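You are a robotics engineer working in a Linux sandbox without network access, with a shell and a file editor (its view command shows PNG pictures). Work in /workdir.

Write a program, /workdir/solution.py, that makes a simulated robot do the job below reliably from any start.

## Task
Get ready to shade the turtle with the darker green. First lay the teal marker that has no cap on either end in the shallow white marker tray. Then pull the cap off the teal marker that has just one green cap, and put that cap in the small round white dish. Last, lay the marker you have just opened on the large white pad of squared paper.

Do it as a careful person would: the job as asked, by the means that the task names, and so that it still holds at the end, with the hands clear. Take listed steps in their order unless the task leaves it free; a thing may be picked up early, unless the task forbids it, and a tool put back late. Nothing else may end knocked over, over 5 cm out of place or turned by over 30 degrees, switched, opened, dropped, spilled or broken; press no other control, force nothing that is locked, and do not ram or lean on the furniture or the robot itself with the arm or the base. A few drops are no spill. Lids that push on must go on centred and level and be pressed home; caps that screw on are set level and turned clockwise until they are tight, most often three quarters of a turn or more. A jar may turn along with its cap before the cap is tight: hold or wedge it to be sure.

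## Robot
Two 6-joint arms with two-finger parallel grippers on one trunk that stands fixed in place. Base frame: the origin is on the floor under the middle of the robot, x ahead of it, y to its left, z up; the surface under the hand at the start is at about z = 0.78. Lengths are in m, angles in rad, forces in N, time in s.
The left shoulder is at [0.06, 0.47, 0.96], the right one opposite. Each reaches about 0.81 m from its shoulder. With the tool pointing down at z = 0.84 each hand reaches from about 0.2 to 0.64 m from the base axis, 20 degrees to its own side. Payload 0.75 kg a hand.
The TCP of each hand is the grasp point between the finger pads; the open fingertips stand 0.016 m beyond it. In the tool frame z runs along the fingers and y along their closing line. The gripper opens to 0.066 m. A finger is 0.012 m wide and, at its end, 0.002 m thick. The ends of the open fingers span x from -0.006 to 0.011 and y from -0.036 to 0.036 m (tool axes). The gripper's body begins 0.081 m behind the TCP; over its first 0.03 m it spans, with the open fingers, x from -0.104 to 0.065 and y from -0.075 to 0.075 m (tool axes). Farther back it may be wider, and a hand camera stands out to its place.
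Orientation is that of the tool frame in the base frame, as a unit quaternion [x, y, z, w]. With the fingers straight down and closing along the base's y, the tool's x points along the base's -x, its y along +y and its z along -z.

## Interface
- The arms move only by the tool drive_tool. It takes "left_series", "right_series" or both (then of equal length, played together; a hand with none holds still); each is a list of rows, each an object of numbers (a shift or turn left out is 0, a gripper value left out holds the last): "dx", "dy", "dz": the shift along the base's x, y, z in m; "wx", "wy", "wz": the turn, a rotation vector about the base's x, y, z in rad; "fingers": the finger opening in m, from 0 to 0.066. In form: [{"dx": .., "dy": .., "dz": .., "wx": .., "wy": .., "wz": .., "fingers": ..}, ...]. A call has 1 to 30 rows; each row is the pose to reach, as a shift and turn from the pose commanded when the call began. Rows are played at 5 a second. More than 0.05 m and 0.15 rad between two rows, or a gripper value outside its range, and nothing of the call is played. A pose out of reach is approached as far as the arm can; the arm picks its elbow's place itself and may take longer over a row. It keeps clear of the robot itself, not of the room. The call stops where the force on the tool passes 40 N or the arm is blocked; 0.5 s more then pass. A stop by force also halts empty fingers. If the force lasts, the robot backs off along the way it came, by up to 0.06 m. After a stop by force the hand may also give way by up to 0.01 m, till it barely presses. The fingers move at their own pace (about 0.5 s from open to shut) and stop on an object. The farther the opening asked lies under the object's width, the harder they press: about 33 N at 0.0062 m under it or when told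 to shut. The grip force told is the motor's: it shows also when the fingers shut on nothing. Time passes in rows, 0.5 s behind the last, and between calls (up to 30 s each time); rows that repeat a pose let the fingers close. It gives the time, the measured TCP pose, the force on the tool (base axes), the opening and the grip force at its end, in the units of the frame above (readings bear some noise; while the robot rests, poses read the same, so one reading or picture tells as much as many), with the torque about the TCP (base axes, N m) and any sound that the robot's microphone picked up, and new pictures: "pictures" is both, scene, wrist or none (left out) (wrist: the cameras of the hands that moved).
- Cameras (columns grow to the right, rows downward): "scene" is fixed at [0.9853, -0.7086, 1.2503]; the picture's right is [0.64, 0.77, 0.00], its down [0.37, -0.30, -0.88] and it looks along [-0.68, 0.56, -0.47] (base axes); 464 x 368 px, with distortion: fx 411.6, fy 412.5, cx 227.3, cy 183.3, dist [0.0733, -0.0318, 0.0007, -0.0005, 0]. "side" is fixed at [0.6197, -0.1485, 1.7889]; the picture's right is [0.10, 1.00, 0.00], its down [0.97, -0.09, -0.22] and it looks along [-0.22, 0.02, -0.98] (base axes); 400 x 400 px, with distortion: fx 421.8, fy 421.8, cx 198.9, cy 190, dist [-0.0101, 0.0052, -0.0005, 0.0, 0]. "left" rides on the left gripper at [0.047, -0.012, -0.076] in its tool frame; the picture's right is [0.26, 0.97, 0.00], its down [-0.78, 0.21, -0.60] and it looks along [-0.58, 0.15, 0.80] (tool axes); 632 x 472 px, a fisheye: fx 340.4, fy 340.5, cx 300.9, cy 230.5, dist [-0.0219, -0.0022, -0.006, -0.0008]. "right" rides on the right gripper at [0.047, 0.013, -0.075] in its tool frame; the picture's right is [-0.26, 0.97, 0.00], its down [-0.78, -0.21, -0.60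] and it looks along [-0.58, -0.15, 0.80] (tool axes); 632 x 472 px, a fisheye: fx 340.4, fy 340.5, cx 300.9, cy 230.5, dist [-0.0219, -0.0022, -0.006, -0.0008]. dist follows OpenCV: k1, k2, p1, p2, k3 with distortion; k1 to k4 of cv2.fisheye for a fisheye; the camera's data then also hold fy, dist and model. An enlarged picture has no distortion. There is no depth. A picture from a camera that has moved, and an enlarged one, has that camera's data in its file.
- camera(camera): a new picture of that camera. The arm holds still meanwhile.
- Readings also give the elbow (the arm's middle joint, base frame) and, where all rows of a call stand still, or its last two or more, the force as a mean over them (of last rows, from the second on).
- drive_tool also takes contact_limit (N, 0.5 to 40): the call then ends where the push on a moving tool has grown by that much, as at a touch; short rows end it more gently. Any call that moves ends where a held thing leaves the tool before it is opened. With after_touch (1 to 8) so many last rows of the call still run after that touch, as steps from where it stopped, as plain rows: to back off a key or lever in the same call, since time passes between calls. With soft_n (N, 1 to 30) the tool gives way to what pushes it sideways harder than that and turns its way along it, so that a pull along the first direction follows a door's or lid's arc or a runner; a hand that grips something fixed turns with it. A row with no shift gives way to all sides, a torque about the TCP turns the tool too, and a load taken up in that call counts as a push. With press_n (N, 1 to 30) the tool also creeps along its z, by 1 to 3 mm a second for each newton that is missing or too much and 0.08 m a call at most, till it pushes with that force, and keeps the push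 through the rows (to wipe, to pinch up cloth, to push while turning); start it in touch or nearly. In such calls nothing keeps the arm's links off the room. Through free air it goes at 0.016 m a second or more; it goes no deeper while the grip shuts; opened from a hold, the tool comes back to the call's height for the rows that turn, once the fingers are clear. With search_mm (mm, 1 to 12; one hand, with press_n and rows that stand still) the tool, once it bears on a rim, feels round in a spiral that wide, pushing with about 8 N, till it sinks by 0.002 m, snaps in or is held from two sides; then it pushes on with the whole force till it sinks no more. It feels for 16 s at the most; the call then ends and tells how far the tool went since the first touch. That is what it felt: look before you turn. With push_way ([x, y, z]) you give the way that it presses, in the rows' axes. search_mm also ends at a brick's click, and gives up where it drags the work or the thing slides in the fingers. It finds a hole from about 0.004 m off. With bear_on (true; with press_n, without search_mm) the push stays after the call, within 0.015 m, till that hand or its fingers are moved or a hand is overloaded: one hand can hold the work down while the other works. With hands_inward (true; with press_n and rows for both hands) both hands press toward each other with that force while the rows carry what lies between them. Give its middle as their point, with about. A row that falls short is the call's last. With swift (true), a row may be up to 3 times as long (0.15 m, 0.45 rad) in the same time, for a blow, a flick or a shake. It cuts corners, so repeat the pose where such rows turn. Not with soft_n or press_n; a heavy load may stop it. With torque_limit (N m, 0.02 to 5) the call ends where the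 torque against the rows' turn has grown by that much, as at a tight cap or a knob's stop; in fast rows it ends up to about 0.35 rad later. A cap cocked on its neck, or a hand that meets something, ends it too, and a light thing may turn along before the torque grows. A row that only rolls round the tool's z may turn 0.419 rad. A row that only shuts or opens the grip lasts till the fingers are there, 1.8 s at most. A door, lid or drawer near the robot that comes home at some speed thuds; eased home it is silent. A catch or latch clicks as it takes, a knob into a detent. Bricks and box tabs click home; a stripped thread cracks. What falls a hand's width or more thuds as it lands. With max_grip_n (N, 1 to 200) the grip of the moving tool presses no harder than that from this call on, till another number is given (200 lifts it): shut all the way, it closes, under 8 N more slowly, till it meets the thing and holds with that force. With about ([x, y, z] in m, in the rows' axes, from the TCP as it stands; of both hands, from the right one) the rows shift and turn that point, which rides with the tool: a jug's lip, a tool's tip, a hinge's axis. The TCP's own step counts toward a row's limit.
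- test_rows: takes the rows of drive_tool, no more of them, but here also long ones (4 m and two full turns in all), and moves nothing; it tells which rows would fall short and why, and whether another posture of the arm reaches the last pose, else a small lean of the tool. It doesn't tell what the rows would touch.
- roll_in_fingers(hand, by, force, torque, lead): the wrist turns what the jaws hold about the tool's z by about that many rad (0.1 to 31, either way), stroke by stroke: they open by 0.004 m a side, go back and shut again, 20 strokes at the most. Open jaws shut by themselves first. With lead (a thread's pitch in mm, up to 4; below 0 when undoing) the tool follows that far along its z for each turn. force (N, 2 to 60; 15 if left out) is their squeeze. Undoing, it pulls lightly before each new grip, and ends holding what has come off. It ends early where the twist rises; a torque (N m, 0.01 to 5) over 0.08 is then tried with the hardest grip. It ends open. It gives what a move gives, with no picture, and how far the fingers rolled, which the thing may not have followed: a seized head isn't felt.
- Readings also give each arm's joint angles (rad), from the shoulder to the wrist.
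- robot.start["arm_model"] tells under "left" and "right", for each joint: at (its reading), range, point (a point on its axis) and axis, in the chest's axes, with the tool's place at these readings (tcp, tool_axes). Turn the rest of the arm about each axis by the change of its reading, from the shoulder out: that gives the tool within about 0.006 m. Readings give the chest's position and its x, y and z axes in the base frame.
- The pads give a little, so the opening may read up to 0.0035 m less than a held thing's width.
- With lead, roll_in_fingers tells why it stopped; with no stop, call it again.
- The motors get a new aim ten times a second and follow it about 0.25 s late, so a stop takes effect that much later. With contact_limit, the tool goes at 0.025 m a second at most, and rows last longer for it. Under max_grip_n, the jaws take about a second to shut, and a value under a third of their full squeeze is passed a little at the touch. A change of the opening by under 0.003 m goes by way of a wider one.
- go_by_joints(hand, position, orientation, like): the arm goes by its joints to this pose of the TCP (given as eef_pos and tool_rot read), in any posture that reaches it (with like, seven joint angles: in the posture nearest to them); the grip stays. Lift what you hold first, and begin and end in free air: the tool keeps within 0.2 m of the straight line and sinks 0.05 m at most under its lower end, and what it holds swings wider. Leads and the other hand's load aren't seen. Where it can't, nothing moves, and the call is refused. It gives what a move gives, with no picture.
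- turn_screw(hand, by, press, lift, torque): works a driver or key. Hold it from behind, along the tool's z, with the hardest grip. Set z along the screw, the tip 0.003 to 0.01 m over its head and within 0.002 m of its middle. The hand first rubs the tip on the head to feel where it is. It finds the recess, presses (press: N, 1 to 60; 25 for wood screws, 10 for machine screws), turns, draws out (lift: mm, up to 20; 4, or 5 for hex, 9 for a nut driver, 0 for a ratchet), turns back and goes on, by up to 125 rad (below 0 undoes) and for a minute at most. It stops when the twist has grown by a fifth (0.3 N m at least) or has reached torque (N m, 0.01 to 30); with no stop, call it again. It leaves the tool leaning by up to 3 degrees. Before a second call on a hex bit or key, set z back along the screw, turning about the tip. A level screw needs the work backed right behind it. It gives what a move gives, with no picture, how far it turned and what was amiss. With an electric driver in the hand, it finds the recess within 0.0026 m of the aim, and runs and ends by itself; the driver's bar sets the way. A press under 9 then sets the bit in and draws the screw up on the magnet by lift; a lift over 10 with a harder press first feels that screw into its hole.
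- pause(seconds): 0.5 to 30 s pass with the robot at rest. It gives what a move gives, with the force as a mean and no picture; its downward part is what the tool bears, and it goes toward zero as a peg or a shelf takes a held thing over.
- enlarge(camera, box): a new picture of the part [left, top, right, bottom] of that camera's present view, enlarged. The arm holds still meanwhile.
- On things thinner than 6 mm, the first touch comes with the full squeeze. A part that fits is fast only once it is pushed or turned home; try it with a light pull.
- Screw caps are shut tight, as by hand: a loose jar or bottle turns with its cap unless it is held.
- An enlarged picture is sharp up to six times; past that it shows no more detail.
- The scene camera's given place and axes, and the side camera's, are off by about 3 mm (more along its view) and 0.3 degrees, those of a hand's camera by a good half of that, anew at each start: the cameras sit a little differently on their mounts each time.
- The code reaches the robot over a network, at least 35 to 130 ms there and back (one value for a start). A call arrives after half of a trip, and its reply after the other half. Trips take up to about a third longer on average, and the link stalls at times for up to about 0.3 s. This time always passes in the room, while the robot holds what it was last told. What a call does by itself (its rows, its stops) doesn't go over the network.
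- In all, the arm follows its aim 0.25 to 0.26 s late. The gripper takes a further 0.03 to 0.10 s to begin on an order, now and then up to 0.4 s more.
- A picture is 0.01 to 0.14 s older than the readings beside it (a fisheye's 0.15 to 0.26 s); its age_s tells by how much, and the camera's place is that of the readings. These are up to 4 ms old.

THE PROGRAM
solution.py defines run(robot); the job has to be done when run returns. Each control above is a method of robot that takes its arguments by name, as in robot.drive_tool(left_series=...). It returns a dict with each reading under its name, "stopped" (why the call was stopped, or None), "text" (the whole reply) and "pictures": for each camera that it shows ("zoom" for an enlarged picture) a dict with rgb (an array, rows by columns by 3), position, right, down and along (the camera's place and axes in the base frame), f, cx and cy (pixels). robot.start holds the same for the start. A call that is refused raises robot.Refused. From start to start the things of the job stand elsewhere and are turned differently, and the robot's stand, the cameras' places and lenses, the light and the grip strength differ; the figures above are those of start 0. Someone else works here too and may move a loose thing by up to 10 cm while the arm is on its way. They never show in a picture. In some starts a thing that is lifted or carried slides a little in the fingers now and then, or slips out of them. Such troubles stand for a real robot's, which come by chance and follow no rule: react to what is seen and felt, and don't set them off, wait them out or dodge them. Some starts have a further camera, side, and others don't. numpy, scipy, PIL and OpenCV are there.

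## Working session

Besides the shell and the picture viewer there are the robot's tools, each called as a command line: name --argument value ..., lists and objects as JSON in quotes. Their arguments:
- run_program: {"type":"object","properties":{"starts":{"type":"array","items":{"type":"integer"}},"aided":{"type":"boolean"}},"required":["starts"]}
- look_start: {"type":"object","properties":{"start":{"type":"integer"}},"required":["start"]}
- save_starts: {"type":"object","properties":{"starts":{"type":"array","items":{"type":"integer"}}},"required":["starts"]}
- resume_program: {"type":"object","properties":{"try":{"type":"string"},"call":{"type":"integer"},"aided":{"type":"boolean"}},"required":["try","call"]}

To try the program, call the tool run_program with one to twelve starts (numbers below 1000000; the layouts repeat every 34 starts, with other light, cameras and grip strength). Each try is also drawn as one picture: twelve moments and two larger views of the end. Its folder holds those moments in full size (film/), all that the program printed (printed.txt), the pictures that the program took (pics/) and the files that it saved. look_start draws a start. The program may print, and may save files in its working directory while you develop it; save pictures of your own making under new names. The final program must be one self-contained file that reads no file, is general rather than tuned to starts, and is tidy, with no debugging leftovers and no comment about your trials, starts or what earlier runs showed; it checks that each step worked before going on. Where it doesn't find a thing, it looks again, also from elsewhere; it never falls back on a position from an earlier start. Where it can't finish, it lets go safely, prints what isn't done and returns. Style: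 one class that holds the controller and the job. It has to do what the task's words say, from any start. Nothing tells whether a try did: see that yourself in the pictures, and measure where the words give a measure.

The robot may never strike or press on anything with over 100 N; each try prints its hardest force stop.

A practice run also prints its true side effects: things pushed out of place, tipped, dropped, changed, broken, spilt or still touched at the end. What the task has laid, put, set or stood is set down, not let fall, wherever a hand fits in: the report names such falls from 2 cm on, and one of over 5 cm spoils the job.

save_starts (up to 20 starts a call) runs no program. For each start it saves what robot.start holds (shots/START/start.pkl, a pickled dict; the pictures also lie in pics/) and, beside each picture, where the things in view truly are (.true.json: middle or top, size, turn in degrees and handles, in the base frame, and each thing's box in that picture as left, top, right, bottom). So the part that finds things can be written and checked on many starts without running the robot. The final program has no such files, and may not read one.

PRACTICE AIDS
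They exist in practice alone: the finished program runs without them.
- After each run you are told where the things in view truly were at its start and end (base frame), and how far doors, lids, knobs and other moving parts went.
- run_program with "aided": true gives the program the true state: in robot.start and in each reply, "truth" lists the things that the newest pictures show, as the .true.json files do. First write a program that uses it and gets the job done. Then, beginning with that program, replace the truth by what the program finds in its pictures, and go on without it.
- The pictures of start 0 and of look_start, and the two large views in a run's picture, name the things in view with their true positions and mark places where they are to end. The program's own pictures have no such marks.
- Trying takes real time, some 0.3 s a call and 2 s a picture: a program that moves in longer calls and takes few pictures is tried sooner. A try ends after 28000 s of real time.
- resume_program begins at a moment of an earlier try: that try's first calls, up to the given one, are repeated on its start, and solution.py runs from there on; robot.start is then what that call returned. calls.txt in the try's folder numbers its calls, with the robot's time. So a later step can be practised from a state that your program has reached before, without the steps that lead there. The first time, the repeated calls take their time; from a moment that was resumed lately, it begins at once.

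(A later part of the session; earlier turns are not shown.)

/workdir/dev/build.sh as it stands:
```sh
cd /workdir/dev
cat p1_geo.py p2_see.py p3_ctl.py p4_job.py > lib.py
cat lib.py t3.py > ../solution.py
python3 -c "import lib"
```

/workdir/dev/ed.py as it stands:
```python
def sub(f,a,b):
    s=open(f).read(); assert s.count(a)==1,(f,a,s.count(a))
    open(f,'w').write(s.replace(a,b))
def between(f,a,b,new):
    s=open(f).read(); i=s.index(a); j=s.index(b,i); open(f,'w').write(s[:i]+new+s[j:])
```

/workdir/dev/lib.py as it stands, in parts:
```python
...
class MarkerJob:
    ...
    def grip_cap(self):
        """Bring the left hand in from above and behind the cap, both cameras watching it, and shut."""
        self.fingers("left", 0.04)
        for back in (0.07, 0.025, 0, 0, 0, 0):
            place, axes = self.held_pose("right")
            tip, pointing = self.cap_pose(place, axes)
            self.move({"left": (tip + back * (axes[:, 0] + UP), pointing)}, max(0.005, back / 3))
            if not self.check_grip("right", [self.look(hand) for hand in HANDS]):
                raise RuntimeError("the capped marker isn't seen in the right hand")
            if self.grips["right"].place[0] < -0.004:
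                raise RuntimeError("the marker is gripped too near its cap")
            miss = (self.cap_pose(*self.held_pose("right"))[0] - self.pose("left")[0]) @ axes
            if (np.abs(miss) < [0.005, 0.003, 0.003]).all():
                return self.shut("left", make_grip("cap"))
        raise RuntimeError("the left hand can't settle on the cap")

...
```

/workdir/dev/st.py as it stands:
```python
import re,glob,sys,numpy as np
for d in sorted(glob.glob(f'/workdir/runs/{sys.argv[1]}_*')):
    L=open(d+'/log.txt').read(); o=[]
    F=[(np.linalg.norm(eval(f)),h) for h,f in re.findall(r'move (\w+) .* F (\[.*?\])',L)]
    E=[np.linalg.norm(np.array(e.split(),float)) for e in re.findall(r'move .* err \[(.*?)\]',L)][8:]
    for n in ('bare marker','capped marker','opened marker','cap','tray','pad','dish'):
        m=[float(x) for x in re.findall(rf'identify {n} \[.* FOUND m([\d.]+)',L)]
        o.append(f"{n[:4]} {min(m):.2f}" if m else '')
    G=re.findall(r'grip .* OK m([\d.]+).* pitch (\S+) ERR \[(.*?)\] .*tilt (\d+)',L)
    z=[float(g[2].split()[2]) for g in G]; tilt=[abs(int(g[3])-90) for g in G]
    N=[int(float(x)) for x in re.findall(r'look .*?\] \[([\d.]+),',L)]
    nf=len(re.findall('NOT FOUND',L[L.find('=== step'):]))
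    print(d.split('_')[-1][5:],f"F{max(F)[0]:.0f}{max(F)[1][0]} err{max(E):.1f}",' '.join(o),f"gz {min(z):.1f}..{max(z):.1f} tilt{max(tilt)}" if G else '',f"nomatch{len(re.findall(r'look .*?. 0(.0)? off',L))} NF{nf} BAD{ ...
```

```bash
cd /workdir/dev; python3 st.py 020; grep -c "FAULT hidden" ../runs/020_*/log.txt; grep -E "=== step|NOT FOUND|BAD|^look|####" ../runs/020_start42/log.txt | cut -c1-90 | sed -n '20,100p'; python3 - <<'E'
import cv2,numpy as np
cv2.imwrite('/tmp/a.png',np.vstack([cv2.imread(f'/workdir/runs/020_start{s}/film.png')[600:] for s in (40,43,41)]))
E
```

```text
114 F26l err4.7 bare 0.51 capp 0.74 open 0.52 cap 0.71 tray 0.79 pad 0.88 dish 0.93 gz -2.0..-0.2 tilt3 nomatch44 NF0 BAD0 real 662.
40 F28l err5.8 bare 0.47 capp 0.73 open 0.52 cap 0.72 tray 0.69 pad 0.84 dish 0.93 gz -4.5..1.8 tilt5 nomatch63 NF0 BAD0 real 846.
41 F30r err5.4 bare 0.50 capp 0.70 open 0.50 cap 0.69 tray 0.75 pad 0.66 dish 0.93 gz -3.1..1.7 tilt4 nomatch59 NF0 BAD0 real 799.
42 F27r err4.9 bare 0.51 capp 0.56 open 0.54 cap 0.71 tray 0.67 pad 0.80 dish 0.89 gz -1.1..3.2 tilt2 nomatch52 NF0 BAD0 real 725.
43 F25r err5.1 bare 0.46 capp 0.72 open 0.51 cap 0.70 tray 0.81 pad 0.82 dish 0.92 gz -2.8..2.6 tilt1 nomatch66 NF1 BAD0 real 912.
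44 F27l err4.3 bare 0.49 capp 0.76 open 0.52 cap 0.72 tray 0.69 pad 0.82 dish 0.90 gz -4.9..1.2 tilt4 nomatch62 NF1 BAD0 real 809.
../runs/020_start114/log.txt:0
../runs/020_start40/log.txt:2
../runs/020_start41/log.txt:4
../runs/020_start42/log.txt:0
../runs/020_start43/log.txt:1
../runs/020_start44/log.txt:5
look 11 right call 37 [ 317.4 -150.9  852.9] 0 off [ 0.1 -0.1  0.1 -0.6  0.6  1.3] loc [-0
look 12 right call 41 [ 317.9 -153.3  810.2] 0 off [ 0.1 -0.1  0.1 -0.6  0.6  1.3] loc [ 0
look 13 right call 45 [ 317.  -151.2  783.2] 0 off [ 0.1 -0.1  0.1 -0.6  0.6  1.3] loc [-0
look 14 right call 49 [ 315.9 -151.1  821.3] 0 off [ 0.1 -0.1  0.1 -0.6  0.6  1.3] loc [-0
look 15 right call 52 [ 328.4 -321.3  825.8] 0 off [ 0.1 -0.1  0.1 -0.7  0.6  1.4] loc [ 0
look 17 right call 57 [ 325.1 -320.2  789. ] 0 off [ 0.1 -0.1  0.1 -0.7  0.6  1.4] loc [ 0
look 19 right call 64 [ 326.3 -320.   888.5] 0 off [ 0.1 -0.1  0.1 -0.7  0.6  1.4] loc [ 0
look 20 right call 66 [ 327.  -319.4  889.9] 0 off [ 0.1 -0.   0.1 -0.7  0.7  1.4] loc [ 0
=== step None
look 22 right call 71 [398.2 -39.7 886.6] 0 off [ 0.1 -0.   0.1 -0.7  0.6  1.3] loc [ 0.1 
look 23 right call 76 [398.  -39.2 853.3] 0 off [ 0.1 -0.   0.1 -0.7  0.6  1.3] loc [0.1 0
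look 24 right call 80 [399.3 -39.9 810.4] 0 off [ 0.1 -0.   0.1 -0.7  0.7  1.3] loc [-0.1 
look 25 right call 84 [399.8 -39.  785.7] 0 off [ 0.1 -0.   0.1 -0.7  0.6  1.3] loc [-0.1 
look 26 right call 88 [399.6 -39.5 822.6] 0 off [ 0.1 -0.   0.1 -0.7  0.6  1.3] loc [ 0.  
look 27 left call 93 [380.8  72.5 895.8] 0 off [-0.8 -0.1 -0.   1.9  0.3  1.1] loc [-0.2 -
look 28 right call 95 [380.8 -67.3 827. ] 0 off [ 0.1 -0.   0.1 -0.7  0.6  1.3] loc [ 0.2 
look 29 left call 98 [381.2  27.1 850.6] 0 off [-0.7 -0.1 -0.   1.9  0.3  1.1] loc [-0.2 -
look 30 right call 100 [381.5 -67.3 828.7] 0 off [ 0.1 -0.   0.1 -0.7  0.7  1.3] loc [ 0.1
look 31 left call 103 [382.    3.4 831. ] 0 off [-0.7 -0.1 -0.   1.9  0.3  1.1] loc [-0.4 
look 32 right call 105 [381.3 -67.2 829.9] 0 off [ 0.1 -0.   0.1 -0.7  0.7  1.3] loc [ 0. 
look 33 left call 108 [380.7   3.  826.9] 0 off [-0.7 -0.2 -0.   1.9  0.3  1.1] loc [-0.1 
look 34 right call 110 [381.5 -67.3 830.9] 0 off [ 0.1 -0.   0.1 -0.7  0.7  1.3] loc [-0.1
look 35 left call 113 [382.9   2.2 830.5] 0 off [-0.7 -0.1 -0.1  1.9  0.3  1.1] loc [-0.1 
look 36 right call 115 [381.9 -67.1 831.9] 0 off [ 0.1 -0.   0.1 -0.7  0.7  1.3] loc [ 0.2
look 37 left call 119 [383.9  43.3 831.9] 0 off [-0.7 -0.1 -0.1  1.9  0.3  1.1] loc [ 0.1 
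look 38 right call 121 [380.5 -87.6 832.7] 0 off [ 0.1 -0.   0.1 -0.7  0.7  1.3] loc [-0.1
=== step ('left', 'cap', 'dish')
look 39 left call 125 [272.2  42.8 829.2] 0 off [-0.7 -0.1 -0.1  1.9  0.3  1.1] loc [-0.2 
look 40 left call 129 [273.8  42.8 793.2] 0 off [-0.7 -0.1 -0.1  1.9  0.3  1.1] loc [-0.1 
look 41 left call 135 [270.1  35.2 892.3] 0 off [-0.7 -0.1 -0.1  1.9  0.3  1.1] loc [ 0.3 
look 42 left call 137 [270.3  34.7 893.5] 0 off [-0.7 -0.1 -0.   1.9  0.3  1.1] loc [0.3 0
=== step ('right', 'opened marker', 'pad')
look 43 right call 140 [ 508.5 -146.5  831.6] 0 off [ 0.1 -0.   0.1 -0.7  0.6  1.3] loc [ 
look 45 right call 145 [ 508.4 -146.4  794.7] 0 off [ 0.1 -0.   0.1 -0.7  0.6  1.3] loc [ 
look 47 right call 150 [ 496.7 -158.2  825. ] 0 off [ 0.1 -0.   0.1 -0.7  0.6  1.3] loc [-
look 49 right call 155 [ 496.  -154.   792.5] 0 off [ 0.1 -0.   0.1 -0.7  0.6  1.3] loc [-
look 51 right call 162 [ 499.5 -149.4  887.1] 0 off [ 0.1 -0.   0.1 -0.7  0.6  1.3] loc [ 
look 52 right call 164 [ 499.5 -149.4  887.2] 0 off [ 0.1 -0.   0.1 -0.7  0.6  1.3] loc [ 
=== step ('right', 'bare marker', 'tray')
look 54 right call 168 [ 322.9 -322.4  884.7] 0 off [ 0.1 -0.   0.1 -0.7  0.6  1.3] loc [ 
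look 55 right call 170 [ 322.4 -322.5  884.8] 0 off [ 0.1 -0.   0.  -0.7  0.6  1.3] loc [ 
=== step ('left', 'cap', 'dish')
look 57 left call 175 [268.9  35.3 890. ] 0 off [-0.7 -0.2 -0.   1.9  0.3  1.1] loc [0.2 0
look 58 left call 177 [268.3  35.4 889.2] 0 off [-0.7 -0.2 -0.   1.9  0.3  1.1] loc [-0.1 
=== step ('right', 'opened marker', 'pad')
look 59 right call 180 [ 500.4 -143.7  891.4] 0 off [ 0.1 -0.   0.1 -0.7  0.6  1.3] loc [-
look 60 right call 182 [ 500.6 -143.6  891.5] 0 off [ 0.1 -0.   0.1 -0.7  0.6  1.3] loc [-
##### The job is done.
```

View /tmp/a.png

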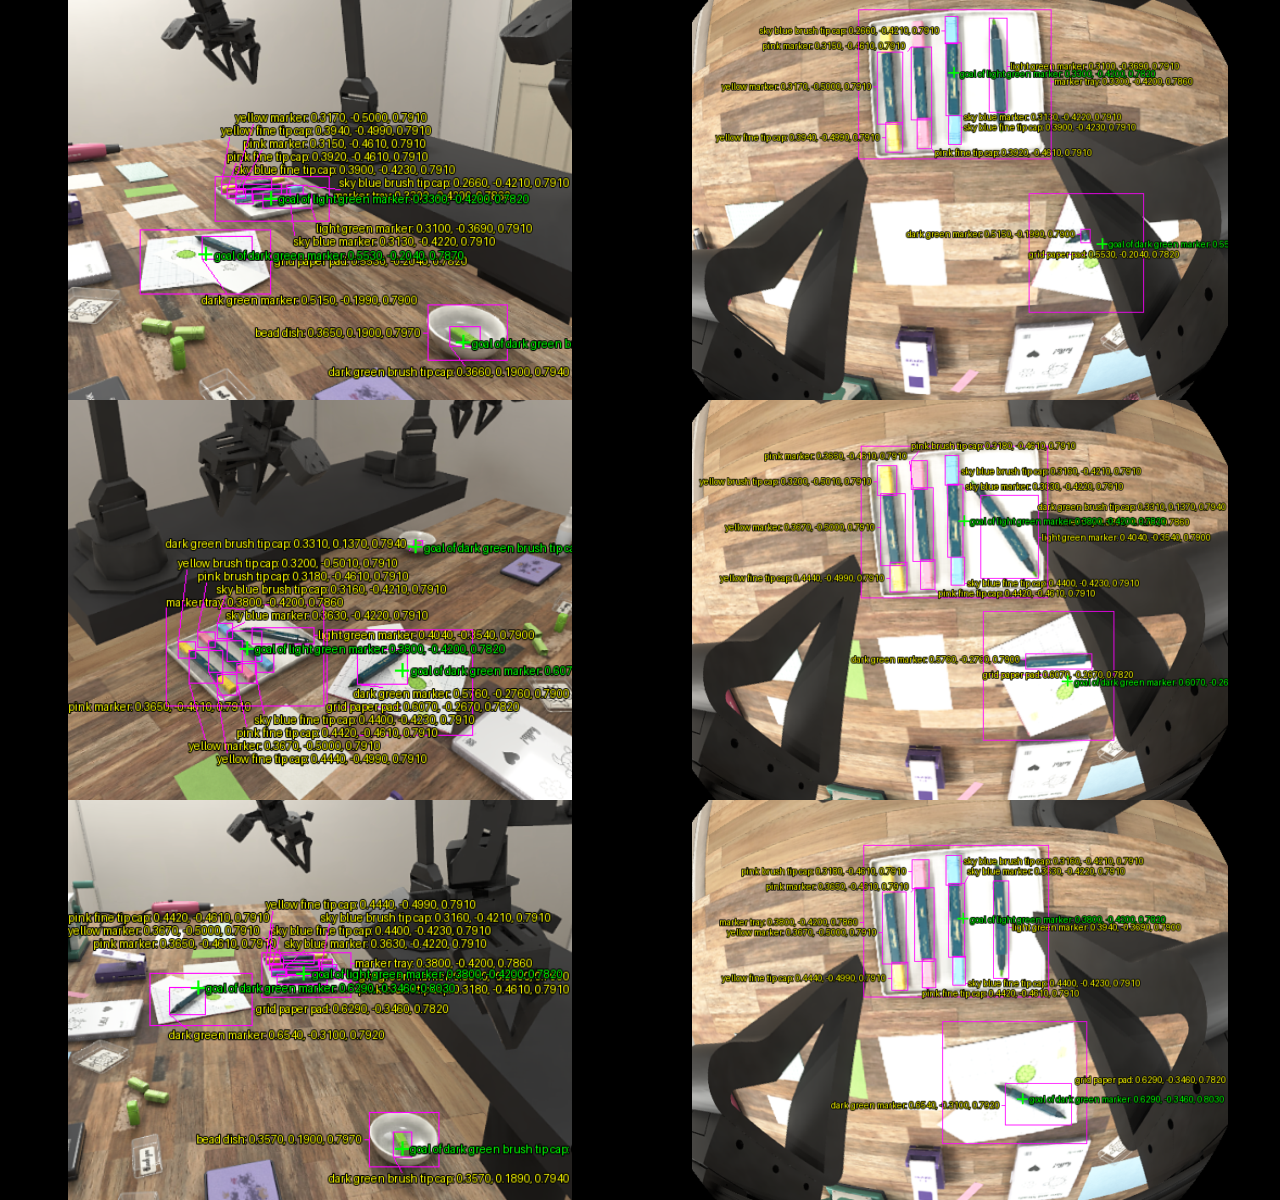

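```bash
cd /workdir; awk '/^look 27/{p=1} /^look 38/{p=0} /^look 43/{p=1} /^look 52/{p=0} p' runs/020_start42/log.txt | cut -c1-165 | sed 's/ off \[.*//'; echo; for f in runs/0{12,15,17,20}_*/log.txt; do awk '/fingers left 0.04 /{n=0;p=1} p&&/grip right capped/{n++} p&&/fingers left 0.0 /{printf "%d ",n;p=0}' $f; done
```

```text
look 27 left call 93 [380.8  72.5 895.8] 0
look 28 right call 95 [380.8 -67.3 827. ] 0
  grip right capped marker [27, 28] OK m0.81 s0.66 shift [ 0.   0.  -1.5] rot [0.  1.6 0.4] pitch -1.1 ERR [-1.1 -1.6  0.3] true yaw 0.0 tilt 90
   move left [381.   27.9 848.9] yaw -90 err [ 0.1 -0.2  1.2] 0.2 F [-9.6, 10.5, 3.1] op 0.04 t 216.7
look 29 left call 98 [381.2  27.1 850.6] 0
look 30 right call 100 [381.5 -67.3 828.7] 0
  grip right capped marker [29, 30] OK m0.81 s0.75 shift [0.4 0.  0. ] rot [ 0.  -2.3 -0. ] pitch 2.9 ERR [-1.3 -1.3  2.5] true yaw 0.0 tilt 90
   move left [382.2   3.2 831.9] yaw -91 err [ 0.2  0.5 -1. ] 0.4 F [-11.7, 13.8, 2.4] op 0.04 t 224.7
look 31 left call 103 [382.    3.4 831. ] 0
look 32 right call 105 [381.3 -67.2 829.9] 0
  grip right capped marker [31, 32] OK m0.88 s0.76 shift [ 0.   0.  -1.1] rot [0.  1.7 0.4] pitch -1.1 ERR [-1.6 -1.5  0.5] true yaw 0.0 tilt 89
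   move left [381.5   3.  827.6] yaw -90 err [-0.9 -0.1 -0.6] 0.2 F [1.8, -1.9, 5.5] op 0.04 t 231.2
look 33 left call 108 [380.7   3.  826.9] 0
look 34 right call 110 [381.5 -67.3 830.9] 0
  grip right capped marker [33, 34] OK m0.87 s0.77 shift [ 0.   0.  -1.1] rot [-0.   0.1  0.1] pitch 0.5 ERR [-1.3 -2.6  1. ] true yaw 0.0 tilt 89
   move left [382.1   2.9 830.4] yaw -90 err [ 0.4 -0.4 -0.1] 0.2 F [-0.7, -0.4, -7.8] op 0.04 t 237.8
look 35 left call 113 [382.9   2.2 830.5] 0
look 36 right call 115 [381.9 -67.1 831.9] 0
  grip right capped marker [35, 36] OK m0.87 s0.78 shift [-0.   0.  -0.1] rot [-0.  -0.1  0.3] pitch 0.8 ERR [-2.  -2.4  2.1] true yaw 0.0 tilt 89
   fingers left 0.0 0.0126 28.8
   move left [383.7  42.1 833.7] yaw -91 err [-0.1  1.1 -2. ] 0.4 F [13.1, -13.8, -4.7] op 0.0126 t 247.8
   move right [381.9 -86.7 832.1] yaw 90 err [-1.5  0.2  0.3] 0.5 F [12.6, 10.6, -5.5] op 0.0122 t 247.8
look 37 left call 119 [383.9  43.3 831.9] 0
look 43 right call 140 [ 508.5 -146.5  831.6] 0
  grip right opened marker [43] OK m0.56 s0.65 shift [-1.5  0.  -2.5] rot [-0.  -0.3 -0.2] pitch 2.2 ERR [-2.9 -3.7  0.9] true yaw -38.0 tilt 89
      cand [ 546.7 -162.3  784. ] 164 m0.80 s0.99 likely checked
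  identify pad [43, 44] 0.14 4.4s FOUND m0.80 s0.99 ERR [-1.3 -1.3  2. ] true yaw 165.0 tilt 0
   move right [ 507.3 -146.5  801. ] yaw 52 err [ 0.2 -0.6 -0.6] 0.2 F [-11.6, -7.1, 5.4] op 0.0122 t 293.3
   move right [ 507.3 -146.5  793. ] yaw 52 err [ 1.  -0.1  1.8] 0.4 F [-8.9, -6.0, 5.6] op 0.0122 t 295.1
look 45 right call 145 [ 508.4 -146.4  794.7] 0
  grip right opened marker [45] OK m0.52 s0.64 shift [-0.  0.  1.] rot [-0.   2.1 -0.1] pitch -2.0 ERR [-2.2 -2.4  3.2] true yaw -38.0 tilt 91
      cand [ 546.6 -162.6  784. ] 165 m0.82 s0.95 likely checked
  identify pad [45, 46] 0.14 4.6s FOUND m0.82 s0.95 ERR [-1.4 -1.6  2. ] true yaw 165.0 tilt 0
   move right [ 508.4 -146.4  824. ] yaw 52 err [-0.1  0.4 -1.7] 0.6 F [5.9, 4.6, -6.7] op 0.0122 t 302.4
   move right [ 496.1 -156.4  824.2] yaw 72 err [ 0.3 -1.8  0.5] 0.3 F [-15.0, -6.0, 1.6] op 0.0122 t 304.6
look 47 right call 150 [ 496.7 -158.2  825. ] 0
  grip right opened marker [47] OK m0.52 s0.66 shift [-1.5 -0.  -2.6] rot [-0.  0.  0.] pitch 2.2 ERR [-2.  -3.   0.1] true yaw -18.0 tilt 89
      cand [ 546.3 -162.6  784. ] 165 m0.80 s0.99 likely checked
  identify pad [47, 48] 0.14 6.0s FOUND m0.80 s0.99 ERR [-1.7 -1.6  2. ] true yaw 165.0 tilt 0
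   move right [ 496.3 -154.7  801.1] yaw 72 err [-0.2  0.3  0.1] 0.3 F [-9.1, -5.8, 4.5] op 0.0122 t 312.2
   move right [ 496.3 -154.7  793.1] yaw 72 err [-0.4  0.6 -0.7] 0.4 F [-10.6, -6.2, 5.4] op 0.0122 t 314.1
look 49 right call 155 [ 496.  -154.   792.5] 0
  grip right opened marker [49] OK m0.49 s0.65 shift [-0.  0. -2.] rot [-0.   2.3 -0. ] pitch -2.5 ERR [-1.3 -2.3  0.9] true yaw -18.0 tilt 91
      cand [ 547.  -162.1  784. ] 164 m0.82 s0.95 likely checked
  identify pad [49, 50] 0.14 2.9s FOUND m0.82 s0.95 ERR [-1.  -1.1  2. ] true yaw 165.0 tilt 0
   fingers right 0.026 0.0263 0.1
   move right [ 496.6 -153.   870. ] yaw 72 err [-0.8  0.9  0.1] 0.3 F [-0.5, 0.9, -8.8] op 0.0263 t 323.6
   move right [ 498.2 -147.1  887.5] yaw 72 err [ 0.7 -1.9 -0.4] 0.4 F [-14.2, -8.7, -2.2] op 0.0263 t 326.9
   fingers right 0.066 0.0658 0.1
look 51 right call 162 [ 499.5 -149.4  887.1] 0
      cand [ 498.6 -146.9  790.5] 72 m0.54 s1.00 likely checked
  identify opened marker [51] 0.14 0.8s FOUND m0.54 s1.00 ERR [-1.9 -2.1  0.5] true yaw -18.0 tilt 90

5 3 3 3 3 3 3 3 3 3 3 3 3 4 3 3 3 3 3 3 3 3 3 3 3 3 5 3 3 
```

```bash
cd /workdir/dev; python3 - <<'E'
from ed import *
sub('p4_job.py',"for back in (0.07, 0.025, 0, 0, 0, 0):","for back in [0.07, 0.025] + [0] * 6:")
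E
sh build.sh; cp lib.py ../solution.py; cp lib.py lib_v5.py; awk 'length>120{print FILENAME": "FNR": "length}' lib.py; rm -f /workdir/runs/020_start4[0134]/views.pkl
```

```text
(no output)
```

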